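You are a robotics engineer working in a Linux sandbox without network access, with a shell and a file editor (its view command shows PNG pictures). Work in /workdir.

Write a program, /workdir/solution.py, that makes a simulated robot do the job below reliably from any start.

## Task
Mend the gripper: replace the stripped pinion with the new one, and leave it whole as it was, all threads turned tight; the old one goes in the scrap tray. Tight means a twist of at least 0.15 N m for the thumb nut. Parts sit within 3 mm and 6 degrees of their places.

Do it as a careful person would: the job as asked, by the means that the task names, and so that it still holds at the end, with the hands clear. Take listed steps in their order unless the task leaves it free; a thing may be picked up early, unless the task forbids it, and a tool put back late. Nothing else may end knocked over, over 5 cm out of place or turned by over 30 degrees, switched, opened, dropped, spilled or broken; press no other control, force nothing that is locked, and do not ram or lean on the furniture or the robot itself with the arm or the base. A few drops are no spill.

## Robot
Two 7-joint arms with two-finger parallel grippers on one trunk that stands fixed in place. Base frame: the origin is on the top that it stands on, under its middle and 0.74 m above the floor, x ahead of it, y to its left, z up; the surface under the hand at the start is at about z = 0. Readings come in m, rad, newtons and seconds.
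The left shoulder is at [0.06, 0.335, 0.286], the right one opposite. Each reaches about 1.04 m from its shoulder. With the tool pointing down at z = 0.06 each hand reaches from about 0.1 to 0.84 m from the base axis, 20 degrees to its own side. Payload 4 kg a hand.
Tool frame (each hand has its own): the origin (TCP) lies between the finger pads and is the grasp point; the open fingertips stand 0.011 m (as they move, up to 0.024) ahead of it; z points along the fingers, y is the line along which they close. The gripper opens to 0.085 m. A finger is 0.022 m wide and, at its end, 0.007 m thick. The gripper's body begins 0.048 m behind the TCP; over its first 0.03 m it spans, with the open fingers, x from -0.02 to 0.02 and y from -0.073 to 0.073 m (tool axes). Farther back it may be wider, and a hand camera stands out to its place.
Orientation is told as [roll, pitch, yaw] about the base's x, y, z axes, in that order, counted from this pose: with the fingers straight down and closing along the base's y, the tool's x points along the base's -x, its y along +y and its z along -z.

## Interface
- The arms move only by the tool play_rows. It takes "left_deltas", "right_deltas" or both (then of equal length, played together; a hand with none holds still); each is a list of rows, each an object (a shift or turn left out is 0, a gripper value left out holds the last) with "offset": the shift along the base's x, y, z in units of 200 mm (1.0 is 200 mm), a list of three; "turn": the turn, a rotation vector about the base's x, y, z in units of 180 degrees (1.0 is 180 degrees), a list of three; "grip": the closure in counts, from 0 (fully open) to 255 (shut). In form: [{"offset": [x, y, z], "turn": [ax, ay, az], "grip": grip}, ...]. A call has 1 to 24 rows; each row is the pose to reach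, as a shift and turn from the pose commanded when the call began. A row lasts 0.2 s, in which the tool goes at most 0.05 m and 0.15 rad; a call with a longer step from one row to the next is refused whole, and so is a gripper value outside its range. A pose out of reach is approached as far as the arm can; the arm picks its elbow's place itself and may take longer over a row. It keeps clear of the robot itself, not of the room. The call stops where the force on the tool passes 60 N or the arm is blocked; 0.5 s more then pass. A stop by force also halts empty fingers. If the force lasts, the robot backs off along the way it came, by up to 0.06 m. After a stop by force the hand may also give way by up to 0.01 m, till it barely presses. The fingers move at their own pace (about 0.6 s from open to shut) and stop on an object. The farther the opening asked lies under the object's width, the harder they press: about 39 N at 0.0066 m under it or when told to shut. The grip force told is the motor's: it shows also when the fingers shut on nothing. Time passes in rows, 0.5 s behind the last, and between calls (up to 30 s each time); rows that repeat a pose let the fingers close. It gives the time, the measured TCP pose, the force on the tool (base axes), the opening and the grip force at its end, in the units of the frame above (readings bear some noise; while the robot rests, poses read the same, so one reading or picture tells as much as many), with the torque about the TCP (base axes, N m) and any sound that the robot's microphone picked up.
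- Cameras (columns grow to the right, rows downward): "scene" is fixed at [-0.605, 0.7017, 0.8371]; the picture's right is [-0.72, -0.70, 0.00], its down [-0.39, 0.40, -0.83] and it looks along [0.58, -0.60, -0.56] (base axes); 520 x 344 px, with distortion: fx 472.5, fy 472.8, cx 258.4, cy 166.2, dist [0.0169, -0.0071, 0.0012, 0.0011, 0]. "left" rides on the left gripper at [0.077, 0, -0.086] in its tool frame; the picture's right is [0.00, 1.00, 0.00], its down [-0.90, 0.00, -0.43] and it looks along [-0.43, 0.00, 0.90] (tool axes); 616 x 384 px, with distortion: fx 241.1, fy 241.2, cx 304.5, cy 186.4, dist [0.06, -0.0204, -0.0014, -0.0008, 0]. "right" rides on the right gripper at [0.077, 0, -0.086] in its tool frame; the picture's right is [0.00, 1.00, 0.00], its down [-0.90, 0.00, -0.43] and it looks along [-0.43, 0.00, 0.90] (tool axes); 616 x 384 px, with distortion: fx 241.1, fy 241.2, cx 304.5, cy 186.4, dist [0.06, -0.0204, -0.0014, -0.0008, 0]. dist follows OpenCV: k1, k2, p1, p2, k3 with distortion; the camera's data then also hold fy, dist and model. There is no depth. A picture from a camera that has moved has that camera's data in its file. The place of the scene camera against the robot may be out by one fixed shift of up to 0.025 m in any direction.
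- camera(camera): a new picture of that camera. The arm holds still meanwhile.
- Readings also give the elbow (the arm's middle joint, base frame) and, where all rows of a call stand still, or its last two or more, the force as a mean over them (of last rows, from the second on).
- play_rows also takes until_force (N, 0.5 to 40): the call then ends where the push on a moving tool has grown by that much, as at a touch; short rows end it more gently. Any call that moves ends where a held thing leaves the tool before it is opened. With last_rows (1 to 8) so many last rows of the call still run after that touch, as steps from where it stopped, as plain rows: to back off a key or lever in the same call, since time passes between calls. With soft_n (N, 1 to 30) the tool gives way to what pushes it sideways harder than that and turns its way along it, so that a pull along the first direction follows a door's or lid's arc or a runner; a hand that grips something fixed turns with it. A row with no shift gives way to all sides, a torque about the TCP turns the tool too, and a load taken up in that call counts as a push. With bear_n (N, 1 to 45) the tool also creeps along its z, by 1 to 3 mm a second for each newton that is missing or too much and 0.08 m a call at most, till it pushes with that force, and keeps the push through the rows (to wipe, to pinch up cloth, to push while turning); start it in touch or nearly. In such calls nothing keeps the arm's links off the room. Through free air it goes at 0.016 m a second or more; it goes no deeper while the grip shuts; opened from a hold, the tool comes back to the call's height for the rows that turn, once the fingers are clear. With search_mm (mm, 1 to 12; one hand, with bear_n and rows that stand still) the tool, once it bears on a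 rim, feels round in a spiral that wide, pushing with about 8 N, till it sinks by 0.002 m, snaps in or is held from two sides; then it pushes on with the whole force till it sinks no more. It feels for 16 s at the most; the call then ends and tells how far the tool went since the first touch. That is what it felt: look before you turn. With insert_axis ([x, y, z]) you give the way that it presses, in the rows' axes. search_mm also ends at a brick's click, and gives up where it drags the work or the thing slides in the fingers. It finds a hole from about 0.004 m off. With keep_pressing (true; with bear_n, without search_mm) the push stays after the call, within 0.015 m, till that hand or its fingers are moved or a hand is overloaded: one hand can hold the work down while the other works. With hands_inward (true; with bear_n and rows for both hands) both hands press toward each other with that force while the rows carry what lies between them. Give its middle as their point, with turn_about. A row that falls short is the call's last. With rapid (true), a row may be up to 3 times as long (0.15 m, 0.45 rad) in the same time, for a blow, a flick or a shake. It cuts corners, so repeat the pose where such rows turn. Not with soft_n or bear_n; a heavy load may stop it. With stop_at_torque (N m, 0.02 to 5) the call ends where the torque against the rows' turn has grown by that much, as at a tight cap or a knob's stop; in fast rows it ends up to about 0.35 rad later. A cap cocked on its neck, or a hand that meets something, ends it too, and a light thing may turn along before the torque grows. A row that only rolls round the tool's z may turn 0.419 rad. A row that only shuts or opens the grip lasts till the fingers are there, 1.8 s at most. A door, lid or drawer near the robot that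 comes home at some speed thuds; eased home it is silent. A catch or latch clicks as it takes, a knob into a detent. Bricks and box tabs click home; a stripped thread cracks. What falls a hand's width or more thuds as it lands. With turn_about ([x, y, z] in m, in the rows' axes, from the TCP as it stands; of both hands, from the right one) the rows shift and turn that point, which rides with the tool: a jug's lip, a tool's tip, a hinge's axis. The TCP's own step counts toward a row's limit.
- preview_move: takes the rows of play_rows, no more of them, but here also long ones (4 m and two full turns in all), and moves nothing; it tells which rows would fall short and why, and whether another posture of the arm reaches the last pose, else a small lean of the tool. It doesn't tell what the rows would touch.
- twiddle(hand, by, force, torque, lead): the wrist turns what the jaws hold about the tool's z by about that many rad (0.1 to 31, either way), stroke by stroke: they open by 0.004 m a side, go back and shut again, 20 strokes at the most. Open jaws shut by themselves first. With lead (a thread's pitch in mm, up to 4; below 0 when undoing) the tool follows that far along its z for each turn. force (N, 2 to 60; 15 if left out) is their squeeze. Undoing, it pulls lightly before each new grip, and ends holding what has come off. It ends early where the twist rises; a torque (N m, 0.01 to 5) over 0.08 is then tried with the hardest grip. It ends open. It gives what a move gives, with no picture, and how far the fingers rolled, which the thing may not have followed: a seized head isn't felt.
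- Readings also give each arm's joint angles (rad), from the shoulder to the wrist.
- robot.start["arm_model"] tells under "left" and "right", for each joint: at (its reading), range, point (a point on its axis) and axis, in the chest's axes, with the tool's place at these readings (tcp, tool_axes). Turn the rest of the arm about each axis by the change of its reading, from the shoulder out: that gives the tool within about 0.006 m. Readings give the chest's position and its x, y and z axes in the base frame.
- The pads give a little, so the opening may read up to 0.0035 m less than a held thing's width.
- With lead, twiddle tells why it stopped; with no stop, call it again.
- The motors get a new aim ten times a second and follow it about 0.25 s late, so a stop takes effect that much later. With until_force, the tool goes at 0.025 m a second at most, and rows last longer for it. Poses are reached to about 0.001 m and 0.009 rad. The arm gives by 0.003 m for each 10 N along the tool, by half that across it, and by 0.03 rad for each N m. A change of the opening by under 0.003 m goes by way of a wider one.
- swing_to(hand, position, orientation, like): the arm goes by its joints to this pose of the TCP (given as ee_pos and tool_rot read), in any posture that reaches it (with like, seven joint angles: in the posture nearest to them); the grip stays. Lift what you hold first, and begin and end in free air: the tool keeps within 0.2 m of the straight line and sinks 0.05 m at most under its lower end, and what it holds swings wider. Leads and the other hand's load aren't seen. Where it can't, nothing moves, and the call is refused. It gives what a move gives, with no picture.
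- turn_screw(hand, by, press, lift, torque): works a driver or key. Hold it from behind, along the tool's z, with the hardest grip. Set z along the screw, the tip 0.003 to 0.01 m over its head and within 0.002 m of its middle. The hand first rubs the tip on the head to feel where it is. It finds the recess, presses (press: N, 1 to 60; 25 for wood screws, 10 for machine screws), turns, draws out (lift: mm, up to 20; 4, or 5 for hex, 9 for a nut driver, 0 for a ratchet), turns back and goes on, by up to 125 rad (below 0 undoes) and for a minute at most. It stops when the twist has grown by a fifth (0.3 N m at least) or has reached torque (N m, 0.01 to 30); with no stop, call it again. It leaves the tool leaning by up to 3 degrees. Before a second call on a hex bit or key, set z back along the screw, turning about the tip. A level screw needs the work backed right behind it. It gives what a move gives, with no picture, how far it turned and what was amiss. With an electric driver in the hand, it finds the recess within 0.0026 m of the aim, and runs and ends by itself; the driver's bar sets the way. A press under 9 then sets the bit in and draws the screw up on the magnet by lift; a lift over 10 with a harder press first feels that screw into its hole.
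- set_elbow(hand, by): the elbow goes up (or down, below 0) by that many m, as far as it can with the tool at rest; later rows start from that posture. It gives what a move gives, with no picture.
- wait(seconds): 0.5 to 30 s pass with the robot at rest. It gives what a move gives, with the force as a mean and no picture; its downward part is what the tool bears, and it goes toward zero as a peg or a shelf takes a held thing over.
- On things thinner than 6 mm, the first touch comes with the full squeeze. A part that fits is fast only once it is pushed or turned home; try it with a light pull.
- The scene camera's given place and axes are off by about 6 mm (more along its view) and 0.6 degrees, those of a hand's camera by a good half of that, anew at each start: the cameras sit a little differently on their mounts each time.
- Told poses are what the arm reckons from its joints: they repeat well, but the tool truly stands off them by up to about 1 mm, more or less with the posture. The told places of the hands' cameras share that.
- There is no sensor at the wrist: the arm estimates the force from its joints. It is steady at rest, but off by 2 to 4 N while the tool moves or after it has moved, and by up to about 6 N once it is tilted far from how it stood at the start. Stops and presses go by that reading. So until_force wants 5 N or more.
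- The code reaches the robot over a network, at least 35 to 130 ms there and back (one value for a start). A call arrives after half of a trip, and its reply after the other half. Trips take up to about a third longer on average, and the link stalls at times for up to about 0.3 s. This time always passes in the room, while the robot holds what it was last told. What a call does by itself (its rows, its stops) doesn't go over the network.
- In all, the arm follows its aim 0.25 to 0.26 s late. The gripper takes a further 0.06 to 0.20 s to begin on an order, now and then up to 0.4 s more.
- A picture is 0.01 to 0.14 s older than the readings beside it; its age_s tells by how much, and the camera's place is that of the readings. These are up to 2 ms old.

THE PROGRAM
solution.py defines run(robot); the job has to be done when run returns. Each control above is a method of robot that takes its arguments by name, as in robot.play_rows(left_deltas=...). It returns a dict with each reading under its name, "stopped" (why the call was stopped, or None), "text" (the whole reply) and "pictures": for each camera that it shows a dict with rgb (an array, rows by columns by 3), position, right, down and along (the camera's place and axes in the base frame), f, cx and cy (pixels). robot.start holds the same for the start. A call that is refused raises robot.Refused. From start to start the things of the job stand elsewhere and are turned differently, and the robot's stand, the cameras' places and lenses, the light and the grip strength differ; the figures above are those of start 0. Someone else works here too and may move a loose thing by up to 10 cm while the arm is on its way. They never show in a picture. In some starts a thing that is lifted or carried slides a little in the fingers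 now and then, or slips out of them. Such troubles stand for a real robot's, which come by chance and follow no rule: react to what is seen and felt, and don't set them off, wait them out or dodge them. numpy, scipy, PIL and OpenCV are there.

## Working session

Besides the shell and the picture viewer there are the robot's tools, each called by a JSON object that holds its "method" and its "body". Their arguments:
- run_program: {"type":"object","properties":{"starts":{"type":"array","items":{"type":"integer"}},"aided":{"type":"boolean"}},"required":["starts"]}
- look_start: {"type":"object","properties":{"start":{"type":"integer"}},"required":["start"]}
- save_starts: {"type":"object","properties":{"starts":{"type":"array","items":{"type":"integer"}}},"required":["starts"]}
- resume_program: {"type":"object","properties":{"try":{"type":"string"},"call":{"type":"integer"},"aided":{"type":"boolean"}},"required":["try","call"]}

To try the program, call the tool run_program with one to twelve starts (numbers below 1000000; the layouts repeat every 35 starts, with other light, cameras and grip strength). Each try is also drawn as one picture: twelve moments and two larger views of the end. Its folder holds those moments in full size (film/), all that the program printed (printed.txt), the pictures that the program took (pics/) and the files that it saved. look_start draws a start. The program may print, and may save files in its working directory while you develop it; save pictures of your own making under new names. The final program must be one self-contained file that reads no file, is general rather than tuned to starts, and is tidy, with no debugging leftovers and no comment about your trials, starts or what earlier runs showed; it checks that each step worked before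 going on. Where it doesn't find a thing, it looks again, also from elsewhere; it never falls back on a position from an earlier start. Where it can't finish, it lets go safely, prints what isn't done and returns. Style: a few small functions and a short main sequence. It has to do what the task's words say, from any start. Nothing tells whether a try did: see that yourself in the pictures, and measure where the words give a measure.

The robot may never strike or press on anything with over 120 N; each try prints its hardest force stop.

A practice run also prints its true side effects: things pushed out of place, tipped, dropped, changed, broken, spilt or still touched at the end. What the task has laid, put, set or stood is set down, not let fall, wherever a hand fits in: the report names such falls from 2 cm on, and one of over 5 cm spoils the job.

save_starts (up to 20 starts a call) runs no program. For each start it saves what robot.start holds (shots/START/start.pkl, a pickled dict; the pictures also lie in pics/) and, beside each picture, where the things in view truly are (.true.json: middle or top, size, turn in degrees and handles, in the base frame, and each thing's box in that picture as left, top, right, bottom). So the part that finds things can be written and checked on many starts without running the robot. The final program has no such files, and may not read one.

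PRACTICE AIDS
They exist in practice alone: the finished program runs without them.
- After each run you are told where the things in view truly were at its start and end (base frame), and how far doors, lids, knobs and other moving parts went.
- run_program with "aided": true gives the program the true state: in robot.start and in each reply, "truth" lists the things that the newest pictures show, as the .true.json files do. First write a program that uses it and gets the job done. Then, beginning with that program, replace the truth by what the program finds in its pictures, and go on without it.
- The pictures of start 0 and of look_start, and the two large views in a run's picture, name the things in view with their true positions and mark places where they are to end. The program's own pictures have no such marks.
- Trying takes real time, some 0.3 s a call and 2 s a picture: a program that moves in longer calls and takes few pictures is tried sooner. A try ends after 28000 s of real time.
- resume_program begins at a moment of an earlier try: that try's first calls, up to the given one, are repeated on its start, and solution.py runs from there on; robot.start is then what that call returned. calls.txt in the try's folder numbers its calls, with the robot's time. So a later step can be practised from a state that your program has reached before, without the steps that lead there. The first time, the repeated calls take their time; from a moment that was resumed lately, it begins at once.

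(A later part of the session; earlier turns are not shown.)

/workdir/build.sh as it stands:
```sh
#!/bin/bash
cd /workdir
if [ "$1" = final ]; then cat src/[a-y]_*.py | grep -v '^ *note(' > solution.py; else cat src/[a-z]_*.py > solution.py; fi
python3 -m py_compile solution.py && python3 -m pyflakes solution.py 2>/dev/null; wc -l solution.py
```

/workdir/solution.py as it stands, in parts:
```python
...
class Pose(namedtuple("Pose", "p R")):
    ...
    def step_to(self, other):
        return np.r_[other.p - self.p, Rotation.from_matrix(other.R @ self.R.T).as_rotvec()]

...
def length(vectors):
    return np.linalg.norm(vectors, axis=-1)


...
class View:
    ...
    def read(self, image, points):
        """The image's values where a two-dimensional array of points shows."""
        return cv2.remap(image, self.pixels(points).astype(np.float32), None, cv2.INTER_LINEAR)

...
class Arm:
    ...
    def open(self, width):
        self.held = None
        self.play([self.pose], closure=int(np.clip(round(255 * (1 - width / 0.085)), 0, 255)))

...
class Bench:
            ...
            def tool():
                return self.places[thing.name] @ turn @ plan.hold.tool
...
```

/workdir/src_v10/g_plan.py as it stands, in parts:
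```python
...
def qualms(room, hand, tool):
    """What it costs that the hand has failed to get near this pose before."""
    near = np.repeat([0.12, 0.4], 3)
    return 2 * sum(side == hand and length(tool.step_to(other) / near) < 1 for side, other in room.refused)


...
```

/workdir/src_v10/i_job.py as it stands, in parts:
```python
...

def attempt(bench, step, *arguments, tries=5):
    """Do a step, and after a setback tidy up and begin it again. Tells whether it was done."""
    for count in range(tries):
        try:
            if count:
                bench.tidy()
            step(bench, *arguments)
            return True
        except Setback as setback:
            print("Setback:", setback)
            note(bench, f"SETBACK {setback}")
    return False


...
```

```bash
cd /workdir && cat src/h_bench.py src/a_base.py; cat x13.py; ls runs | tail -20
```

```text
# ------------------------------------------------------------------ finding and moving things

class Bench:
    """The two arms, and what they know of the things on the table."""

    def __init__(self, robot):
        self.robot, self.room = robot, Room()
        self.places = self.room.places
        self.arms = {hand: Arm(robot, hand, self.room) for hand in SIDES}
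        self.fitted = {part.name for part in (*NUTS, COVER, OLD_PINION)}
        self.raised = {nut.name: 0.0 for nut in NUTS}      # how many turns each nut stands over its seat
        self.parked, self.blanks = set(), []
        self.fitter = self.end = self.first_yaw = None

    def use(self, hand):
        """That arm, with the other one out of its way."""
        for other in self.arms.values():
            if other.hand != hand and other.hand not in self.parked:
                other.swing(rest_pose(self.room, other.hand, other.joints))
                self.parked.add(other.hand)
        self.parked.discard(hand)
        return self.arms[hand]

    def scene(self):
        return View(self.robot.camera(camera="scene")["pictures"]["scene"], doubt=0.01)

    def survey(self):
        """Look over the table with every camera, and choose the hand that works on the gripper."""
        arms = sorted(self.arms.values(), key=lambda arm: SIDES[arm.hand] * arm.pose.p[1])
        views = {arm: [arm.look()] for arm in arms}
        fixed = [self.scene()]
        for arm in arms:
            arm.move(arm.pose.shifted(max(HIGH - arm.pose.p[2], 0) * Z), slack=0.15)
        for x, y, z, tilt in (0.30, 0.19, 0.40, 0.0), (0.14, 0.17, 0.42, -0.15):
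            for arm in arms:
                arm.swing(pointing_down((x, SIDES[arm.hand] * y, z), np.pi, tilt))
                views[arm].append(arm.look())
        for arm in arms:
            arm.calibrate(views[arm])
        self.parked.clear()
        views = sum(views.values(), fixed + [self.scene()])
        for thing in GRIPPER, TRAY, NEW_PINION:
            self.find(thing, chain([views], self.look_round()))
            self.room.learn(views)
        self.first_yaw = self.places[GRIPPER.name].yaw
        _, self.end, self.fitter = min((*stance(self.room, hand), hand) for hand in SIDES)

    def look_round(self):
        """Ever new pictures, from all round."""
        for direction in -0.9, -1.7, 0.0, -2.5, 0.9:
            for hand in SIDES:
                if strain(self.room, hand, outward(hand, direction, 0.22)) < 2 * EASY:
                    with suppress(Unreachable):
                        self.use(hand).swing(outward(hand, direction, 0.22))
                    yield [self.arms[hand].look(), self.scene()]

    def look_over(self, place):
        """Pictures from round a place: near ones, then wide ones."""
        for height in 0.125, 0.28:
            _, hand, tools = min(viewpoints(self.room, place + height * Z),
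                                 key=lambda way: way[0] + (way[1] in self.parked))
            arm, views = self.use(hand), []
            with suppress(Unreachable):
                for tool in tools:
                    (arm.roll_to if views else arm.travel)(tool)
                    views.append(arm.look())
            yield views or [arm.look()]

    def find(self, thing, looks, cells=True):
        """Locate the thing in the first of these sets of pictures to show it plainly, or else in them all."""
        def rounds(seen=()):
            for views in looks:
                self.room.learn(views)
                seen = *seen, *views
                yield views, PLAIN.get(thing.colour, FAINT)
            yield seen, FAINT

        misses = sum(length(GROUND - place) < 0.03 for name, place in self.blanks if name == thing.name)
        for views, least in rounds():
            for pose in sightings(views, thing, cells & (misses < 2) & self.room.possible(thing), least):
                self.places[thing.name] = pose
                return
        raise Setback(f"the {thing.name} was not found")

    def search(self, thing, was):
        """Look for a thing that has left its place, nearby at first."""
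        self.find(thing, chain(self.look_over(was.p), self.look_round()), length(GROUND - was.p) < 0.35)
        self.places[thing.name] = least_turned(thing, self.places[thing.name], was)

    def sight(self, arm, thing):
        """Note where the hand's camera shows the thing now. Gives how far that is from where it was."""
        view, was = arm.look(), self.places[thing.name]
        pose = spot(view, thing, was, self.room.possible(thing))
        if pose is None:
            self.blanks.append((thing.name, was.p))
            self.search(thing, was)
            return np.inf
        self.places[thing.name] = pose
        self.room.learn([view])
        return length(pose.p - was.p)

    def inspect(self):
        """Bring the working hand over the gripper and see exactly how that stands."""
        for _ in range(5):
            arm = self.use(self.fitter)
            arm.travel(look_pose(self.places[GRIPPER.name], self.end))
            if self.sight(arm, GRIPPER) < 0.012:
                return arm
        raise Setback("the gripper could not be made out")

    def hover(self, arm, tool, height):
        """Go over a pose on the gripper and make sure that this still stands where it was seen."""
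        arm.travel(tool.shifted(height * Z))
        view, was = arm.look(), self.places[GRIPPER.name]
        pose = pin_down(view, GRIPPER, was)
        if pose is None or length(pose.p - was.p) > 0.0045 or abs(wrapped(pose.yaw - was.yaw)) > 0.04:
            raise Setback("the gripper is not where it was")

    def approach(self, thing, goals, **limits):
        """Bring a hand close to a part on the table, in a way that suits one of the goals."""
        for _ in range(6):
            pose = self.places[thing.name]
            plan = best_plan(plans(self.room, thing, site_of(thing, pose), goals, **limits), pose)
            if plan.cost > HOPELESS:
                self.blanks += 2 * [(thing.name, pose.p)]
                self.search(thing, upright(self.places[GRIPPER.name].p, pose.yaw))
                continue
            arm, turn = self.use(plan.hand), pose.inverse() @ plan.source

            def tool():
                return self.places[thing.name] @ turn @ plan.hold.tool
            arm.open(thing.grip.opening)
            arm.travel(backed(tool(), 0.08))
            if self.sight(arm, thing) < 0.025:
                arm.move(backed(tool(), 0.045))
                if self.sight(arm, thing) < 0.005:
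                    return arm, plan, tool()
                self.withdraw(arm)
        raise Setback(f"the {thing.name} could not be made out")

    def fetch(self, thing, goals, **limits):
        """Pick a part up from the table. Gives the arm that holds it and the pose to put it in."""
        arm, plan, tool = self.approach(thing, goals, **limits)
        self.pick(arm, plan.hold, tool)
        return arm, plan.goal

    def pick(self, arm, hold, tool):
        arm.move(backed(tool, 0.03))
        if arm.feel(tool) > 0.003:
            raise Setback(f"something is in the way of the {hold.thing.name}")
        arm.grasp(hold)
        self.lift(arm)

    def lift(self, arm):
        self.places.pop(arm.held.thing.name, None)
        self.fitted.discard(arm.held.thing.name)
        height = (arm.pose @ arm.held.tool.inverse()).p[2]
        arm.move(arm.pose.shifted(max(CARRY - height, 0) * Z), pace=0.006 if height > 0.01 else 0.02)

    def set_down(self, arm, pose):
        thing, tool = arm.held.thing, pose @ arm.held.tool
        arm.travel(tool.shifted((CARRY - pose.p[2]) * Z))
        arm.move(tool.shifted(0.03 * Z))
        if arm.feel(tool.shifted(-0.02 * Z)) > 0.028:
            self.room.free &= length(GROUND - pose.p) > thing.radius
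            raise Setback(f"something is in the way of the {thing.name}")
        self.places[thing.name] = pose
        self.let_go(arm, thing.grip.width + 0.012)

    def put_aside(self, arm, goals=None):
        """Set the held part down at the easiest of some places, by default on the table nearby."""
        def cost(option):
            step = arm.pose.step_to(option[1] @ arm.held.tool)
            return option[0] + 4 * length(step[:3]) + 0.05 * length(step[3:])

        goals = goals or resting_places(self.room, arm.held.thing, arm.hand)
        self.set_down(arm, min((ease(self.room, goal, [(arm.hand, arm.held)])[0] for goal in goals), key=cost)[1])

    def let_go(self, arm, opening):
        arm.open(opening)
        self.withdraw(arm)

    def withdraw(self, arm):
        """Draw the hand back from the work, or straight up where there is no room behind it."""
        if arm.pose.p[2] < 0.1:
            goal = backed(arm.pose, min(0.11 - arm.pose.p[2], 0.06))
            arm.move(goal, pace=0.02, slack=0.07)
            if arm.pose.p[2] < goal.p[2] - 0.01:
                arm.move(arm.pose.shifted(0.05 * Z), pace=0.02, slack=0.06)

    def tidy(self):
        """After a setback: empty the hands, take them off the work, and find what has gone astray."""
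        self.blanks.clear()
        for arm in self.arms.values():
            if arm.held:
                self.lift(arm)
                self.put_aside(arm)
            elif arm.pose.p[2] < 0.1:
                self.let_go(arm, arm.opening + 0.008)
        for name, was in list(self.room.astray.items()):
            self.recover(PARTS[name], was)

    def recover(self, thing, was):
        """Find a part that has fallen, and see to it that it stands upright on the table."""
        for _ in range(8):
            pose = self.locate(thing, was.p)
            if pose is None:
                self.search(thing, was)
                pose = self.places.pop(thing.name)
            elif length((pose.p - was.p)[:2]) < 0.03:
                clear = self.room.clutter_gaps(pose.grounded().at(np.vstack(thing.solid)), None).min() > 0.004
                if clear and pose.tilt < 0.3 and pose.p[2] < 0.008:
                    self.places[thing.name] = least_turned(thing, pose.grounded(), was)
                    del self.room.astray[thing.name]
                    return
                pose = self.rescue(thing, least_turned(thing, pose, was))
            self.room.astray[thing.name] = was = least_turned(thing, pose.grounded(), was)
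        raise Setback(f"the {thing.name} does not come to stand upright")

    def locate(self, thing, place):
        """The pose of a part that lies near a place, any way up; None if it does not show."""
        self.places.pop(thing.name, None)
        allowed = (length(GROUND - place) < 0.25) & (np.minimum.reduce(self.room.gaps(GROUND + 0.015 * Z)) > 0.008)
        on_top = self.places[GRIPPER.name].at(corners_of(*[np.linspace(-0.06, 0.06, 6)] * 2, [0.04]))
        for views in self.look_over(place):
            pose = thing is NEW_PINION and standing(views, thing, on_top)
            for body in self.lookalikes(thing):
                for view in views:
                    view.hide(body)
            middle = triangulate(views, thing, allowed)
            pose = pose or thing is not COVER and standing(views, thing, [middle]) or lying(views, thing, middle)
            if pose and self.room.bears(thing, pose):
                return pose
        return None

    def lookalikes(self, thing):
        """The corners of the bodies that have the part's colour: the gripper's housing, or the other nut."""
        if thing is NEW_PINION:
            for low, high in BLOCKS[GRIPPER.name]:
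                yield self.places[GRIPPER.name].at(np.maximum(corners_of(*zip(low - 0.002, high)), (-1, -1, 0)))
        for twin in NUTS if thing in NUTS else ():
            pose = seat_of(self.room, twin).pose if twin.name in self.fitted else self.places.get(twin.name)
            if pose:
                yield pose.at(*solid(ring(15, 0, 20)))

    def rescue(self, thing, pose):
        """Take a part as it lies and set it down on the table, as upright as may be. Gives its new place."""
        plan = rescue_plan(self.room, thing, pose)
        if thing is COVER and stuck(self.room, pose, plan):
            return self.push(pose)
        hand, tool, hold = plan
        note(None, f"rescue {hand} tilt {hold.tilt:.2f} w {hold.thing.grip.width} x {hold.tool.p[0]:.3f} lean {np.pi - tool.tilt:.2f} snag {snag(self.room, hold.thing, tool):.4f}")
        arm, opening = self.use(hand), hold.thing.grip.width + 2 * PLAY
        arm.open(opening)
        try:
            arm.travel(backed(tool, 0.03).shifted(0.05 * Z))
        except Unreachable:
            return pose
        arm.move(backed(tool, 0.03))
        if arm.feel(tool) > 0.001:
            arm.move(backed(arm.pose, 0.001))
        if not arm.shuts_on(hold.thing):
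            self.room.refused.append((hand, tool))
            self.let_go(arm, opening)
            return pose
        arm.held = righted(hold)
        arm.move(arm.pose.shifted((CARRY + 0.015 - pose.p[2] / 2) * Z), pace=0.008)
        self.put_aside(arm)
        return self.places[thing.name]

    def push(self, pose):
        """Push the cover along the table with the shut fingers. Gives its new place."""
        hand, tool, shift = push_plan(self.room, pose)
        note(None, f"rescue push {hand} {shift.round(3)}")
        arm = self.use(hand)
        arm.open(0)
        arm.travel(tool.shifted(0.06 * Z))
        if arm.feel(tool) < 0.002:
            arm.feel(tool.shifted(shift), force=9)
            arm.move(arm.pose.shifted(-0.005 * unit(shift)))
        self.withdraw(arm)
        return pose.shifted(arm.pose.p - tool.p)


"""Replace the stripped pinion of a small rack-and-pinion gripper with the new one.

The job is the list STEPS at the end of the file. Every step looks before it acts and checks its
result; after a setback the hands are emptied, fallen parts are stood up, and the step begins again.

Lengths are in metres and angles in radians, in the robot's base frame unless said otherwise.
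"""
import copy
from collections import namedtuple
from contextlib import suppress
from itertools import chain, islice

import cv2
import numpy as np
from scipy.spatial.transform import Rotation

X, Y, Z = np.eye(3)
TOOL_DOWN = np.diag([-1.0, 1.0, -1.0])


class Setback(Exception):
    """A step did not work out."""


class Unreachable(Setback):
    """An arm found no way to a pose."""


class Pose(namedtuple("Pose", "p R")):
    """A place p and the matrix R whose columns are the axes."""

    def __matmul__(self, other):
        return Pose(self.at(other.p), self.R @ other.R)

    def at(self, local):
        return self.p + np.asarray(local) @ self.R.T

    def inverse(self):
        return Pose(-self.p @ self.R, self.R.T)

    def shifted(self, by):
        return Pose(self.p + by, self.R)

    def turned(self, by):
        return Pose(self.p, spin(by) @ self.R)

    def nudged(self, step):
        return self.shifted(step[:3]).turned(step[3:])

    def grounded(self):
        return upright(self.p * (1, 1, 0), self.yaw)

    def towards(self, other, share):
        return self.nudged(share * self.step_to(other))

    def step_to(self, other):
        return np.r_[other.p - self.p, Rotation.from_matrix(other.R @ self.R.T).as_rotvec()]

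    @property
    def yaw(self):
        return np.arctan2(self.R[1, 0] - self.R[0, 1], self.R[0, 0] + self.R[1, 1])

    @property
    def tilt(self):
        return np.arctan2(length(self.R[:2, 2]), self.R[2, 2])


def spin(vector):
    return Rotation.from_rotvec(vector).as_matrix()


def upright(p, yaw=0.0):
    return Pose(np.array(p, float), spin(yaw * Z))


def length(vectors):
    return np.linalg.norm(vectors, axis=-1)


def unit(vectors):
    return vectors / (length(vectors)[..., None] + 1e-12)


def wrapped(angle, period=2 * np.pi):
    return (angle + period / 2) % period - period / 2


def cost_of(option):
    return option[0]


def fingertip(opening):
    """How far the fingertips stand ahead of the TCP."""
    return np.sqrt(0.0571 ** 2 - (opening / 2 - 0.0049) ** 2) - 0.0333



_st = Arm.swing_to
def swing_to(self, goal, like):
    log('   swing_to', self.hand, goal.p.round(3), 'like', np.round(like, 2), 'from', self.joints.round(2), 'strain', strains(self.room, self.hand, np.array([like])).round(2))
    return _st(self, goal, like)
Arm.swing_to = swing_to
def get(bench):
    arm, seat = bring(bench, NEW_PINION); bench.put_aside(arm)
STEPS[1:] = [("get", get)]
058_start732
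059_start1052
059_start1055
059_start1057
059_start1060
059_start730
059_start732
060_start1062
060_start1063
060_start1064
060_start1065
060_start1066
060_start1067
060_start1068
060_start1069
060_start1070
060_start1071
060_start1072
060_start1073
061_start1062
```

```bash
cd /workdir && ls runs/061_start1062 && cat runs/061_start1062/log.txt | cut -c1-260 | head -70; cat runs/061_start1062/printed.txt | cut -c1-300 | head -30
```

```text
D.pkl
calls.txt
film
film.png
log.txt
pics
printed.txt
solution.py
==== look over the table t=0 cpu=0 fitter=None
  #1 pic left gripper [0.189, -0.079, 0.025] y147 short ra[0.205, -0.017, 0.025] y147 long rac[0.227, -0.054, 0.025] y147 window c[0.192, -0.073, 0.036] y147 thumb nu[0.215, -0.088, 0.047] y147 scrap tr[0.177, -0.388, 0.015] y87
  #2 pic right gripper [0.189, -0.079, 0.025] y147 short ra[0.205, -0.017, 0.025] y147 long rac[0.227, -0.054, 0.025] y147 window c[0.192, -0.073, 0.036] y147 thumb nu[0.215, -0.088, 0.047] y147 scrap tr[0.177, -0.388, 0.015] y87
  #3 pic scene gripper [0.189, -0.079, 0.025] y147 short ra[0.205, -0.017, 0.025] y147 long rac[0.227, -0.054, 0.025] y147 window c[0.192, -0.073, 0.036] y147 thumb nu[0.215, -0.088, 0.047] y147 scrap tr[0.177, -0.388, 0.015] y87
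  #4 t1.6 play_ l  p[0.375, -0.0384, 0.3699] r[-0.002, -0.002, 0.002] w0.0851 g0 F[0.4, 0.4, -1.6] Mz0.01 q [0.2 1.6 2.2] e0.67 
  #5 t2.8 play_ r  p[0.4527, -0.6006, 0.3702] r[-0.002, -0.002, 0.0] w0.0851 g0 F[0.0, -0.6, -0.5] Mz-0.05 q [-0.2  1.6 -2.4] e0.67 
   swing_to left [0.3  0.19 0.4 ] like [ 0.54 -0.08  0.    1.64  0.    1.58 -0.54] from [ 0.65  0.44 -0.37  1.12  0.16  1.6   2.16] strain [0.03]
  #6 t11.2 swing l  p[0.2997, 0.1903, 0.4] r[0.0, 0.003, 3.141] w0.0851 g0 F[1.1, -0.9, 0.7] Mz-0.09 q [ 0.   1.6 -0.5] e0.71 
  #7 pic left gripper [0.189, -0.079, 0.025] y147 short ra[0.205, -0.017, 0.025] y147 long rac[0.227, -0.054, 0.025] y147 new pini[-0.094, 0.016, 0.012] y-53 window c[0.192, -0.073, 0.036] y147 thumb nu[0.215, -0.088, 0.047] y147 thumb nu[0.169, -0.059, 0.047]
   swing_to right [ 0.3  -0.19  0.4 ] like [ 0.54 -0.08  0.    1.64  0.    1.58 -0.54] from [-0.37  0.4   0.39  1.17 -0.15  1.6  -2.41] strain [0.03]
  #8 t17.6 swing r  p[0.2999, -0.1902, 0.3992] r[-0.002, 0.004, 3.14] w0.0851 g0 F[1.1, -0.9, -0.4] Mz0.02 q [ 0.   1.6 -0.5] e0.71 
  #9 pic right gripper [0.189, -0.079, 0.025] y147 short ra[0.205, -0.017, 0.025] y147 long rac[0.227, -0.054, 0.025] y147 new pini[-0.094, 0.016, 0.012] y-53 window c[0.192, -0.073, 0.036] y147 thumb nu[0.215, -0.088, 0.047] y147 thumb nu[0.169, -0.059, 0.047
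   swing_to left [0.14 0.17 0.42] like [ 1.29 -0.26  0.25  1.72 -0.07  1.75 -1.07] from [ 0.5  -0.09 -0.02  1.65  0.    1.58 -0.52] strain [0.09]
  #10 t20.3 swing l  p[0.1401, 0.17, 0.4198] r[0.002, -0.15, 3.138] w0.0851 g0 F[-0.2, 0.6, -0.1] Mz0.05 q [-0.1  1.8 -1. ] e0.69 
  #11 pic left gripper [0.189, -0.079, 0.025] y147 short ra[0.205, -0.017, 0.025] y147 long rac[0.227, -0.054, 0.025] y147 new pini[-0.094, 0.016, 0.012] y-53 window c[0.192, -0.073, 0.036] y147 thumb nu[0.215, -0.088, 0.047] y147 thumb nu[0.169, -0.059, 0.047
   swing_to right [ 0.14 -0.17  0.42] like [ 1.29 -0.26  0.25  1.72 -0.07  1.75 -1.07] from [ 0.52 -0.09 -0.    1.65  0.    1.58 -0.52] strain [0.09]
  #12 t22.9 swing r  p[0.14, -0.1699, 0.4198] r[0.0, -0.145, 3.141] w0.0851 g0 F[0.4, -0.7, 0.5] Mz0.12 q [-0.1  1.8 -1. ] e0.69 
  #13 pic right gripper [0.189, -0.079, 0.025] y147 short ra[0.205, -0.017, 0.025] y147 long rac[0.227, -0.054, 0.025] y147 new pini[-0.094, 0.016, 0.012] y-53 window c[0.192, -0.073, 0.036] y147 thumb nu[0.215, -0.088, 0.047] y147 thumb nu[0.169, -0.059, 0.04
  #14 pic scene gripper [0.189, -0.079, 0.025] y147 short ra[0.205, -0.017, 0.025] y147 long rac[0.227, -0.054, 0.025] y147 new pini[-0.094, 0.016, 0.012] y-53 window c[0.192, -0.073, 0.036] y147 thumb nu[0.215, -0.088, 0.047] y147 thumb nu[0.169, -0.059, 0.04
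==== get t=22.9 cpu=8 fitter=left
   swing_to right [ 0.266 -0.294  0.421] like [ 0.28 -0.21  0.14  1.68 -0.05  1.72 -0.69] from [ 1.22 -0.28  0.2   1.73 -0.07  1.76 -1.03] strain [0.07]
  #15 t33.4 swing r  p[0.2659, -0.2948, 0.4213] r[-0.026, -0.085, 2.606] w0.0851 g0 F[0.6, 0.1, 0.2] Mz-0.07 q [-0.   1.7 -0.7] e0.70 
   swing_to right [ 0.247 -0.494  0.421] like [-0.66 -0.15  0.07  1.63 -0.02  1.68 -0.34] from [ 0.26 -0.22  0.14  1.68 -0.04  1.72 -0.66] strain [0.05]
  #16 t36.4 swing r  p[0.2461, -0.4938, 0.4211] r[-0.026, -0.035, 2.074] w0.0851 g0 F[1.0, 0.3, 0.1] Mz0.07 q [-0.   1.7 -0.3] e0.70 
   swing_to right [ 0.052 -0.615  0.42 ] like [-1.6  -0.08  0.    1.57  0.    1.65  0.  ] from [-0.62 -0.14  0.12  1.62 -0.02  1.68 -0.33] strain [0.04]
  #17 t39.6 swing r  p[0.0521, -0.6151, 0.4199] r[0.0, 0.002, 1.539] w0.0851 g0 F[0.1, -1.1, 0.0] Mz0.0 q [ 0.   1.6 -0. ] e0.71 
   swing_to left [ 0.162 -0.056  0.37 ] like [ 1.31  0.22  0.    1.41  0.    1.52 -0.75] from [ 1.22 -0.28  0.21  1.73 -0.07  1.76 -1.03] strain [0.03]
  #18 t41.9 swing l  p[0.1621, -0.056, 0.37] r[0.002, 0.0, 2.576] w0.0851 g0 F[0.7, 1.2, -0.8] Mz-0.07 q [-0.   1.5 -0.7] e0.70 
  #20 t43.9 play_ l  p[0.1622, -0.056, 0.1148] r[0.002, -0.001, 2.578] w0.0851 g0 F[0.0, 2.0, 0.3] Mz0.07 q [ 0.   0.7 -0.7] e0.66 
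  #21 pic left gripper [0.189, -0.079, 0.025] y147 short ra[0.205, -0.017, 0.025] y147 long rac[0.227, -0.054, 0.025] y147 new pini[-0.094, 0.016, 0.012] y-53 window c[0.192, -0.073, 0.036] y147 thumb nu[0.215, -0.088, 0.047] y147 thumb nu[0.169, -0.059, 0.047
     spot gripper [ 0.1904 -0.0735  0.    ] -> [ 0.1928 -0.0738  0.    ] 147.5
  #22 t49.6 play_ l  p[0.1627, -0.0551, 0.3707] r[0.005, 0.002, 2.578] w0.0851 g0 F[1.1, 0.3, -0.2] Mz-0.09 q [ 0.   1.5 -0.7] e0.70 
   swing_to left [0.4   0.215 0.391] like [ 0.32  0.11 -0.02  1.48  0.    1.55 -0.5 ] from [ 1.28  0.2  -0.04  1.43  0.    1.51 -0.75] strain [0.02]
  #23 t52.9 swing l  p[0.3998, 0.2156, 0.3907] r[0.0, -0.002, -2.99] w0.0851 g0 F[-0.6, 1.1, -0.9] Mz0.05 q [ 0.   1.6 -0.5] e0.70 
   swing_to left [0.319 0.524 0.407] like [-0.64  0.01 -0.01  1.53  0.    1.6  -0.25] from [ 0.32  0.11 -0.    1.48  0.    1.56 -0.47] strain [0.03]
  #24 t56.0 swing l  p[0.319, 0.524, 0.4066] r[-0.004, -0.002, -2.264] w0.0851 g0 F[1.6, -0.3, 0.1] Mz0.03 q [-0.   1.6 -0.2] e0.71 
   swing_to left [0.052 0.615 0.42 ] like [-1.6  -0.08  0.    1.57  0.    1.65  0.  ] from [-0.35  0.02  0.3   1.52 -0.    1.6  -0.23] strain [0.04]
  #25 t60.0 swing l  p[0.0514, 0.6147, 0.4201] r[0.002, -0.002, -1.546] w0.0851 g0 F[0.4, 0.7, 0.7] Mz0.02 q [0.  1.6 0. ] e0.71 
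  #26 t61.1 play_ r  p[0.0521, -0.6151, 0.4199] r[0.0, 0.002, 1.541] w0.0405 g0 F[-0.3, -1.3, 0.5] Mz0.09 q [ 0.   1.6 -0. ] e0.71 
   swing_to right [ 0.254 -0.493  0.424] like [-0.63 -0.15  0.05  1.62  0.    1.67 -0.  ] from [-1.53 -0.07  0.06  1.57  0.    1.64 -0.  ] strain [0.05]
  #27 t64.4 swing r  p[0.2542, -0.4935, 0.4236] r[-0.002, 0.003, 2.459] w0.0405 g0 F[-1.9, -0.7, 0.4] Mz-0.12 q [0.  1.7 0. ] e0.70 
   swing_to right [ 0.27  -0.285  0.425] like [ 0.27 -0.23  0.03  1.68  0.    1.69 -0.  ] from [-0.62 -0.14  0.07  1.62  0.01  1.67  0.01] strain [0.06]
  #28 t67.3 swing r  p[0.2704, -0.2849, 0.4252] r[0.0, 0.0, -2.9] w0.0405 g0 F[2.0, -1.6, 0.8] Mz0.02 q [0.  1.7 0. ] e0.69 
   swing_to right [ 0.134 -0.168  0.424] like [ 1.18 -0.31  0.02  1.73  0.    1.72 -0.  ] from [ 0.25 -0.23  0.03  1.68  0.01  1.7   0.02] strain [0.07]
  #29 t70.3 swing r  p[0.1335, -0.1677, 0.4244] r[-0.007, 0.0, -1.983] w0.0405 g0 F[0.7, -1.0, -0.1] Mz-0.04 q [-0.   1.7  0. ] e0.69 
   swing_to right [-0.013 -0.204  0.42 ] like [ 2.08 -0.39  0.    1.79  0.    1.74 -0.  ] from [ 1.13 -0.32  0.    1.74 -0.01  1.73  0.03] strain [0.09]
  #30 t73.3 swing r  p[-0.0131, -0.2039, 0.4204] r[0.005, 0.0, -1.063] w0.0405 g0 F[0.9, 0.6, -0.1] Mz0.0 q [-0.   1.8  0. ] e0.67 
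   swing_to right [-0.172  0.079  0.37 ] like [ 1.9   0.4  -0.3   1.16  0.12  1.59  2.54] from [ 2.   -0.4  -0.05  1.79 -0.01  1.75  0.04] strain [0.23]
  REFUSED swing_to it found no way there; nothing moved
  #31 t74.4 play_ r  p[-0.0136, -0.2041, 0.4799] r[0.004, 0.002, -1.064] w0.0405 g0 F[1.5, -0.3, 0.2] Mz-0.15 q [-0.   1.9  0. ] e0.68 
   swing_to right [-0.014 -0.205  0.42 ] like [ 2.09 -0.39  0.    1.79  0.    1.74  0.  ] from [ 2.   -0.36 -0.04  1.57 -0.01  1.93  0.03] strain [0.09]
  #32 t75.8 swing r  p[-0.015, -0.2051, 0.4197] r[0.003, -0.002, -1.056] w0.0405 g0 F[0.6, 0.1, 0.2] Mz-0.06 q [-0.   1.8  0. ] e0.67 
   swing_to right [-0.172  0.079  0.37 ] like [ 1.9   0.4  -0.3   1.16  0.12  1.59  2.54] from [ 2.01 -0.4  -0.04  1.79 -0.01  1.75  0.03] strain [0.23]
  REFUSED swing_to it found no way there; nothing moved
  #33 t76.9 play_ r  p[-0.0145, -0.2055, 0.4799] r[0.004, 0.002, -1.054] w0.0405 g0 F[0.1, -1.0, 0.1] Mz-0.16 q [-0.   1.9  0. ] e0.68 
   swing_to right [-0.016 -0.205  0.42 ] like [ 2.1  -0.39  0.    1.79  0.    1.74  0.  ] from [ 1.99 -0.36 -0.05  1.57 -0.02  1.93  0.04] strain [0.09]
  #34 t78.3 swing r  p[-0.0154, -0.2053, 0.4204] r[0.003, -0.003, -1.047] w0.0405 g0 F[0.0, -0.6, 1.1] Mz-0.03 q [-0.   1.8  0. ] e0.67 
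   swing_to right [-0.172  0.079  0.37 ] like [ 1.9   0.4  -0.3   1.16  0.12  1.59  2.54] from [ 2.01 -0.4  -0.05  1.79 -0.02  1.75  0.04] strain [0.23]
  REFUSED swing_to it found no way there; nothing moved
  #35 t79.3 play_ r  p[-0.0152, -0.2057, 0.4799] r[0.003, 0.0, -1.047] w0.0405 g0 F[-0.4, -0.7, -1.3] Mz0.06 q [-0.   1.9  0. ] e0.68 
   swing_to right [-0.016 -0.206  0.42 ] like [ 2.1  -0.39  0.    1.79  0.    1.74 -0.  ] from [ 2.02 -0.36 -0.04  1.57 -0.01  1.93  0.03] strain [0.09]
  #36 t80.7 swing r  p[-0.016, -0.2054, 0.4202] r[0.003, 0.004, -1.037] w0.0405 g0 F[0.4, -1.0, 0.4] Mz0.1 q [-0.   1.7  0. ] e0.67 
   swing_to right [-0.172  0.079  0.37 ] like [ 1.9   0.4  -0.3   1.16  0.12  1.59  2.54] from [ 2.02 -0.4  -0.04  1.79 -0.02  1.75  0.04] strain [0.23]
  REFUSED swing_to it found no way there; nothing moved
==== SETBACK swing_to was refused: it found no way there; nothing moved t=80.7 cpu=12 fitter=left
   swing_to right [ 0.129 -0.17   0.424] like [ 1.12 -0.32 -0.03  1.74 -0.01  1.72  0.03] from [ 2.02 -0.4  -0.04  1.79 -0.02  1.75  0.04] strain [0.07]
  #37 t84.0 swing r  p[0.1285, -0.1702, 0.4241] r[0.0, -0.002, -1.961] w0.0405 g0 F[0.6, -0.2, -0.2] Mz-0.11 q [-0.   1.7  0. ] e0.68 
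   swing_to right [ 0.266 -0.283  0.426] like [ 0.21 -0.24 -0.02  1.68 -0.01  1.7   0.02] from [ 1.1  -0.33 -0.04  1.74 -0.01  1.73  0.05] strain [0.06]
  #38 t87.0 swing r  p[0.2657, -0.283, 0.4252] r[0.0, 0.0, -2.89] w0.0405 g0 F[-0.1, 0.3, -0.2] Mz-0.06 q [-0.   1.7  0. ] e0.69 
   swing_to right [ 0.252 -0.489  0.424] like [-0.69 -0.16 -0.01  1.63 -0.    1.67  0.01] from [ 0.21 -0.24 -0.    1.68 -0.    1.7   0.04] strain [0.05]
Setback: swing_to was refused: it found no way there; nothing moved
Setback: swing_to was refused: it found no way there; nothing moved
The gripper is mended.
t 230.0 cpu 25
```

```bash
cd /workdir && cat src/d_room.py; cat src/z_debug.py; cat chk.py
```

```text
# ------------------------------------------------------------------ the room

# Opposite corners (mm) of blocks that cover the gripper (body, studs, jaws, neck, flange) and the tray.
BLOCKS = {GRIPPER.name: np.array([((-70, -50, -99), (70, 34, 31)), ((-30, -9, 0), (30, 9, 48)),
                                  ((-27, -97, -99), (-16, 0, 30)), ((16, -97, -99), (27, 0, 30)),
                                  ((-15, 34, -99), (15, 63, 41)), ((-25, 56, -99), (25, 63, 50))]) / 1000,
          TRAY.name: np.array([((-65, -50, -99), (65, 50, 4)),
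                               ((-65, -50, -99), (-61, 50, 30)), ((61, -50, -99), (65, 50, 30)),
                               ((-65, -50, -99), (65, -46, 30)), ((-65, 46, -99), (65, 50, 30))]) / 1000}


def column_gap(points, x, y, radius, top):
    out, up = length(points[..., :2] - (x, y)) - radius, points[..., 2] - top
    return np.hypot(np.maximum(out, 0), np.maximum(up, 0)) + np.minimum(np.maximum(out, up), 0)


def block_gap(points, low, high):
    out = np.maximum(low - points, points - high)
    return length(np.maximum(out, 0)) + np.minimum(out.max(-1), 0)


def robot_gaps(points):
    """Distances to the robot's mast and to the bases of its arms."""
    mast = np.minimum.reduce([column_gap(points, 0, 0, 0.025, 1.2), column_gap(points, 0, 0, 0.047, 0.1),
                              block_gap(points, (-0.11, -0.035, 0.09), (0.07, 0.035, 0.135))])
    return [mast] + [column_gap(points, 0.06, y, 0.048, 0.335) for y in (-0.33, 0.33)]


def find_leaflet(views, free, work):
    """The leaflet's pose: a sheet with red drawings that faces the work and leans back from it."""
    face = np.array([(x, -0.0965 + 0.51 * z, z) for x in np.linspace(-0.195, 0.195, 7) for z in (0.012, 0.1, 0.2)])
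    under = np.array([(x, y, 0) for x in np.linspace(-0.2, 0.2, 9) for y in (-0.085, -0.03)])
    around = np.array([(x, -0.11, 0) for x in np.linspace(-0.2, 0.2, 12)]
                      + [(x, y, 0) for x in (-0.225, 0.225) for y in (-0.09, -0.06, -0.03)])
    free = cv2.GaussianBlur(free.astype(np.float32), (0, 0), 1.5)
    maps = [(view, view.open * view.mask("pale"), view.open * cv2.GaussianBlur(view.mask("red"), (0, 0), 12))
            for view in views]

    def score(poses):
        turns = spin(poses[:, 2:] * Z).transpose(0, 2, 1)
        sheet, *ground = (poses[:, None] * (1, 1, 0) + points @ turns for points in (face, under, around))
        seen, pale, red = np.sum([[view.read(image, sheet).mean(1) for image in (view.open, *images)]
                                  for view, *images in maps], axis=0) + [[0.3], [0], [0]]
        inside, outside = (cv2.remap(free, np.float32((g - GROUND[0, 0])[..., :2] / CELL), None,
                                     cv2.INTER_LINEAR).mean(1) for g in ground)
        facing = np.sum((poses * (1, 1, 0) - work) * turns[:, 1], axis=1) > 0
        return facing * pale / seen * np.minimum(red / seen / 0.04, 1) * (outside - 3 * inside)

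    slope = np.dstack(np.gradient(cv2.GaussianBlur(free, (0, 0), 4))[::-1])
    rim = np.abs(free - 0.5) < 0.15
    back = -unit(slope[rim])
    poses = np.c_[GROUND[rim][:, :2] + 0.0965 * back, np.arctan2(-back[:, 0], back[:, 1])]
    poses = np.array([start + climb(lambda steps: score(start + steps), np.array([0.06, 0.06, 0.2]), 400)
                      for start in poses[np.argsort(-score(poses))[:240:20]]])
    best = poses[score(poses).argmax()]
    return upright([*best[:2], 0], best[2]) if score(poses).max() > 0.03 else None


class Room:
    """Where the table is free, what stands on it, and the wall behind it."""

    def __init__(self):
        self.free = np.zeros(GROUND.shape[:2], bool)
        self.leaflet = self.wall = None
        self.places, self.astray, self.refused = {}, {}, []

    def learn(self, views):
        for view in views:
            if not view.doubt:
                table = (from_above(view, "table") > 0.5).astype(np.uint8)
                self.free |= cv2.morphologyEx(table, cv2.MORPH_OPEN, np.ones((5, 5))) > 0
        if GRIPPER.name in self.places and not self.leaflet:
            self.leaflet = find_leaflet(views, self.free, self.places[GRIPPER.name].p)
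        if self.leaflet:
            table = GROUND[cv2.erode(self.free.astype(np.uint8), np.ones((11, 11))) > 0]
            backs = [spin(turn * Z) @ self.leaflet.R[:, 1] for turn in np.arange(-0.45, 0.45, 0.02)]
            back = min(backs, key=lambda way: np.ptp(table @ way))
            self.wall = back, max((table @ back).max() + 0.05, self.leaflet.p @ back + 0.12)

    def gaps(self, points):
        """Distances to everything tall."""
        gaps = robot_gaps(points)
        if self.leaflet:
            local = self.leaflet.inverse().at(points)
            slope = (local - (0, -0.0965, 0)) @ (0, -0.891, 0.454)
            gaps.append(np.maximum(block_gap(local, (-0.22, -0.1, -1), (0.22, 0.1, 0.27)), slope - 0.005))
            gaps.append(self.wall[1] - points @ self.wall[0])
        return gaps

    def low_gaps(self, points):
        """Distances to the table, the gripper and the tray."""
        gaps = [points[..., 2]]
        for name, blocks in BLOCKS.items():
            if name in self.places:
                local = self.places[name].inverse().at(points)[..., None, :]
                gaps.append(block_gap(local, blocks[:, 0], blocks[:, 1]).min(-1))
        return gaps

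    def clutter_gaps(self, points, skip):
        """Distances to all that is known to stand on the table, but for the part named."""
        gaps = [*self.gaps(points), *self.low_gaps(points)[1:]]
        for name, pose in self.places.items():
            if name != skip and name in PARTS:
                size = np.array(PARTS[name].grip.size)
                gaps.append(block_gap(pose.inverse().at(points), -size, size))
        return np.minimum.reduce(gaps)

    def bears(self, thing, pose):
        """Whether a part at this pose would rest on the table, on the gripper or in the tray."""
        points = pose.at(np.vstack(thing.solid))
        return points[:, 2].min() > -0.012 and np.min(self.low_gaps(points)) < 0.008 and np.min(self.gaps(points)) > 0

    def room_at(self, skip):
        """For each cell, how far it is to anything that stands on the table or to the table's edge."""
        room = cv2.distanceTransform(self.free.astype(np.uint8), cv2.DIST_L2, 5) * CELL
        return np.minimum.reduce([room, *self.gaps(GROUND + 0.04 * Z), self.clutter_gaps(GROUND, skip)])

    def possible(self, thing):
        """The cells at which the thing may stand."""
        if thing.grip:
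            return self.clutter_gaps(GROUND + 0.005 * Z, thing.name) > 0.006
        return np.minimum.reduce(self.gaps(GROUND + 0.015 * Z)) > 0.02




# ---- development only
import pickle, time, traceback, sys
_LOG = open('log.txt', 'w'); _SHOTS = []; _T = {}; _STATE = {'step': '', 't': 0, 'n': 0}
def log(*a):
    print(*a, file=_LOG); _LOG.flush()
def note(bench, name):
    if bench is None: return log('    ', name)
    _STATE['step'] = name; _STATE['bench'] = bench
    log(f"==== {name} t={_STATE['t']} cpu={time.process_time():.0f} fitter={bench.fitter}")
def _fmt(t):
    c = t.get('centre') or t.get('top')
    return f"{t['name'][:8]}{c} y{t.get('yaw') or 0:.0f}" + (f" T{t['tilt']}" if t.get('tilt') else '')
_DROPS = 0
_RNG = None
def _drop(robot, k):
    global _RNG
    b = _STATE['bench']; hand = 'left' if 'left_deltas' in k else 'right'; arm = b.arms[hand]; rows = k[hand + '_deltas']
    if _RNG is None: _RNG = np.random.default_rng(int(abs(robot.start['left_ee_pos'][0]) * 1e4) + _DROPS)
    key = arm.held and (arm.held.thing.name, 'new pinion' in b.fitted)
    if key and key not in _STATE.setdefault('dropped', set()) and 'grip' not in rows[0] and 'bear_n' not in k:
        for i, row in enumerate(rows[:20]):
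            p = arm.pose.p + 0.2 * np.array(row['offset']); z = p[2] - arm.held.tool.p[2]
            d = length(p[:2] - b.places['gripper'].p[:2]); t = length(p[:2] - b.places['scrap tray'].p[:2])
            rate = 0 if z < 0.012 or (d < 0.04 and z < arm.held.thing.seat[2] + 0.012) else 0.25 if 0.035 < d < 0.08 else 0.07 if d < 0.08 or t < 0.07 else 0.03
            if _RNG.random() < rate:
                _STATE['dropped'].add(key)
                rows = (rows + [rows[-1]] * 4)[:i + 4]
                c = int(255 * (1 - (arm.held.thing.grip.width + 0.006) / 0.085))
                rows = [dict(r, grip=c) if j >= i - 1 else r for j, r in enumerate(rows)]
                log('  DROP', key, 'd', round(d, 3), 'z', round(z, 3))
                robot.play_rows(**{**k, hand + '_deltas': rows})
                return robot.play_rows(**{hand + '_deltas': [{'grip': 255}]})
    return robot.play_rows(**k)
class _Robot:
    def __init__(s, r): s._r = r; s.start = r.start; s.Refused = r.Refused
    def __getattr__(s, name):
        f = getattr(s._r, name)
        def g(**k):
            try: r = _drop(s._r, k) if name == 'play_rows' and _DROPS else f(**k)
            except s._r.Refused as e:
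                log('  REFUSED', name, str(e)[:300]); raise
            _STATE['n'] += 1
            _STATE['t'] = r.get('time', _STATE['t'])
            if name == 'camera':
                _STATE['truth'] = r.get('truth'); _STATE['pic'] = r['pictures'][k['camera']]
                log(f"  #{_STATE['n']} pic {k['camera']}", *[_fmt(t) for t in r.get('truth', []) if t['name'] not in ('leaflet', 'calculator', 'hex key set', 'safety goggles') and 'centre' in t])
            elif name == 'preview_move':
                bad = [v for kk, v in r.items() if 'fall short' in kk]
                if bad: log('  preview short', str(bad)[:200])
            else:
                h = k.get('hand') or ('left' if 'left_deltas' in k else 'right')
                opts = {a: b for a, b in k.items() if a not in ('left_deltas', 'right_deltas', 'hand', 'position', 'orientation', 'like')}
                ex = {a: b for a, b in r.items() if not a.startswith(('left_', 'right_', 'chest')) and a not in ('text', 'truth', 'pictures', 'time') and b is not None and 'joints allow' not in a}
                log(f"  #{_STATE['n']} t{r['time']} {name[:5]} {h[0]} {opts or ''} p{r[h+'_ee_pos']} r{r[h+'_tool_rot']} w{r[h+'_gripper_width']} g{r[h+'_grip_force']:.0f} F{r[h+'_contact_force']} Mz{r[h+'_moment'][2]} q {np.round(r[h+'_joint angles'][4:], 1)} e{r[h+'_elbow'][2]:.2f}", str(ex)[:330] if ex else '')
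            return r
        return g
_look = Arm.look
def _look2(self):
    v = _look(self)
    if True:
        b = _STATE.get('bench')
        _SHOTS.append(dict(n=_STATE['n'], step=_STATE['step'], hand=self.hand, pic={**_STATE['pic']}, camera=tuple(v.camera), tool=tuple(getattr(v, 'tool', v.camera)), open=np.packbits(v.open > 0.5),
            opening=self.opening, truth=_STATE.get('truth'), held=self.held and (self.held.thing.name, tuple(self.held.tool)), places={k: tuple(p) for k, p in b.places.items()}))
    return v
Arm.look = _look2
_spot = spot
def spot(view, thing, guess, allowed, *a, **k):
    p = _spot(view, thing, guess, allowed, *a, **k)
    if _SHOTS: _SHOTS[-1]['spot'] = (thing.name, tuple(guess), p and tuple(p))
    log('     spot', thing.name, guess.p.round(4), '->', p and f'{p.p.round(4)} {np.degrees(p.yaw):.1f}')
    return p
_wrench = wrench
def wrench(arm, *a, **k):
    r = _wrench(arm, *a, **k)
    log('     wrench', a[2], k)
    if a[2] > 0: arm.robot.camera(camera=arm.hand)
    return r
_run = run
_NOSPIN = 0
def run(robot):
    try:
        _run(_Robot(robot))
    except Exception:
        traceback.print_exc(file=_LOG); print(traceback.format_exc()[-600:])
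    log('end', _STATE['t'], 'cpu', time.process_time()); print('t', _STATE['t'], 'cpu', round(time.process_time()))
    b = _STATE['bench']
    pickle.dump(dict(shots=_SHOTS, free=np.packbits(b.room.free), leaflet=b.room.leaflet and tuple(b.room.leaflet), wall=b.room.wall), open('D.pkl', 'wb'))
import ast, re, collections
src = open('solution.py').read(); tree = ast.parse(src)
uses = collections.Counter()
for n in ast.walk(tree):
    if isinstance(n, ast.Name) and isinstance(n.ctx, ast.Load): uses[n.id] += 1
    if isinstance(n, ast.Attribute) and isinstance(n.ctx, ast.Load): uses[n.attr] += 1
for n in ast.walk(tree):
    if isinstance(n, (ast.FunctionDef, ast.ClassDef)) and not uses[n.name] and not n.name.startswith('__'): print('unused def', n.name)
    if isinstance(n, ast.Attribute) and isinstance(n.ctx, ast.Store) and not uses[n.attr]: print('unused attr', n.attr)
    if isinstance(n, ast.alias) and not uses[(n.asname or n.name)]: print('unused import', n.name)
    if isinstance(n, ast.FunctionDef):
        loads = {m.id for m in ast.walk(n) if isinstance(m, ast.Name) and isinstance(m.ctx, ast.Load)}
        for m in ast.walk(n):
            if isinstance(m, ast.Name) and isinstance(m.ctx, ast.Store) and m.id not in loads and m.id != '_': print('unused local', n.name, m.id)
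            if isinstance(m, ast.arg) and m.arg not in loads and m.arg != 'self': print('unused arg', n.name, m.arg)
        if n.end_lineno - n.lineno > 22: print('long', n.name, n.end_lineno - n.lineno + 1)
for n in tree.body:
    if isinstance(n, ast.Assign):
        for m in ast.walk(n):
            if isinstance(m, ast.Name) and isinstance(m.ctx, ast.Store) and not uses[m.id]: print('unused global', m.id)
L = src.split('\n')
for i, l in enumerate(L):
    if len(l) > 120: print('line', i + 1, len(l))
    if l != l.rstrip(): print('trailing', i + 1)
    if l.startswith('# ----') and (L[i-1] or L[i-2] or not L[i-3]): print('spacing', i + 1)
print(re.findall(r'note\(|truth|open\(["\']|pickle|start \d|trial|TODO', src), repr(src[-60:]))
```

```bash
cd /workdir && python3 - <<'E'
p='src/g_plan.py'; s=open(p).read()
old='''    """What it costs that the hand has failed to get near this pose before."""
    near = np.repeat([0.12, 0.4], 3)
    return 2 * sum(side == hand and length(tool.step_to(other) / near) < 1 for side, other in room.refused)
'''
new='''    """What it costs that the hand has failed to get near this pose before, or near this place at any turn."""
    steps = [tool.step_to(other) / np.repeat([0.12, 0.4], 3) for side, other in room.refused if side == hand]
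    return sum(1.5 * (length(step) < 1) + 0.5 * (length(step[:3]) < 1) for step in steps)
'''
assert old in s; open(p,'w').write(s.replace(old,new))
p='src/i_job.py'; s=open(p).read()
old='def attempt(bench, step, *arguments, tries=5):'
assert old in s; open(p,'w').write(s.replace(old,'def attempt(bench, step, *arguments, tries=7):'))
E
cat src/[a-z]_*.py x13.py > solution.py; python3 -m py_compile solution.py
```

```text
(no output)
```

{"method": "run_program", "body": {"starts": [1062], "aided": true}}

```text
start 1062: the program ran to its end; ended at 160 s after 83 calls; force stops 0; side effects: none; picture: runs/062_start1062/film.png
truly, at the start (base frame, m): gripper body middle [0.189, -0.079, 0.025], turned 147.0 degrees; short rack finger middle [0.205, -0.017, 0.025], turned 147.0 degrees; long rack finger middle [0.227, -0.054, 0.025], turned 147.0 degrees; window cover middle [0.192, -0.073, 0.036], turned 147.0 degrees; thumb nut middle [0.215, -0.088, 0.047], turned 147.0 degrees; scrap tray top [0.177, -0.388, 0.004], turned 87.0 degrees; scrap tray middle [0.177, -0.388, 0.015], turned 87.0 degrees
truly, at the end (base frame, m): gripper body middle [0.189, -0.079, 0.025], turned 147.0 degrees; short rack finger middle [0.205, -0.017, 0.025], turned 147.0 degrees; long rack finger middle [0.227, -0.054, 0.025], turned 147.0 degrees; new pinion middle [0.203, -0.196, 0.012], turned 177.0 degrees; window cover middle [0.192, -0.073, 0.036], turned 147.0 degrees; thumb nut middle [0.169, -0.059, 0.047], turned 147.0 degrees; scrap tray top [0.177, -0.388, 0.004], turned 87.0 degrees; scrap tray middle [0.177, -0.388, 0.015], turned 87.0 degrees; leaflet middle [-0.117, -0.284, 0.133], turned 95.0 degrees
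Setback: swing_to was refused: it found no way there; nothing moved
The gripper is mended.
t 160.2 cpu 21
```

```bash
cd /workdir && ./build.sh final && python3 chk.py && cp solution.py final_v11.py && cp -r src src_v11 && diff final_v10.py final_v11.py
```

```text
1825 solution.py
long find_leaflet 28
long push_plan 24
unused def run
[] ':]))\n            return\n    print("The gripper is mended.")\n'
1037,1039c1037,1039
<     """What it costs that the hand has failed to get near this pose before."""
<     near = np.repeat([0.12, 0.4], 3)
<     return 2 * sum(side == hand and length(tool.step_to(other) / near) < 1 for side, other in room.refused)
---
>     """What it costs that the hand has failed to get near this pose before, or near this place at any turn."""
>     steps = [tool.step_to(other) / np.repeat([0.12, 0.4], 3) for side, other in room.refused if side == hand]
>     return sum(1.5 * (length(step) < 1) + 0.5 * (length(step[:3]) < 1) for step in steps)
1795c1795
< def attempt(bench, step, *arguments, tries=5):
---
> def attempt(bench, step, *arguments, tries=7):
```

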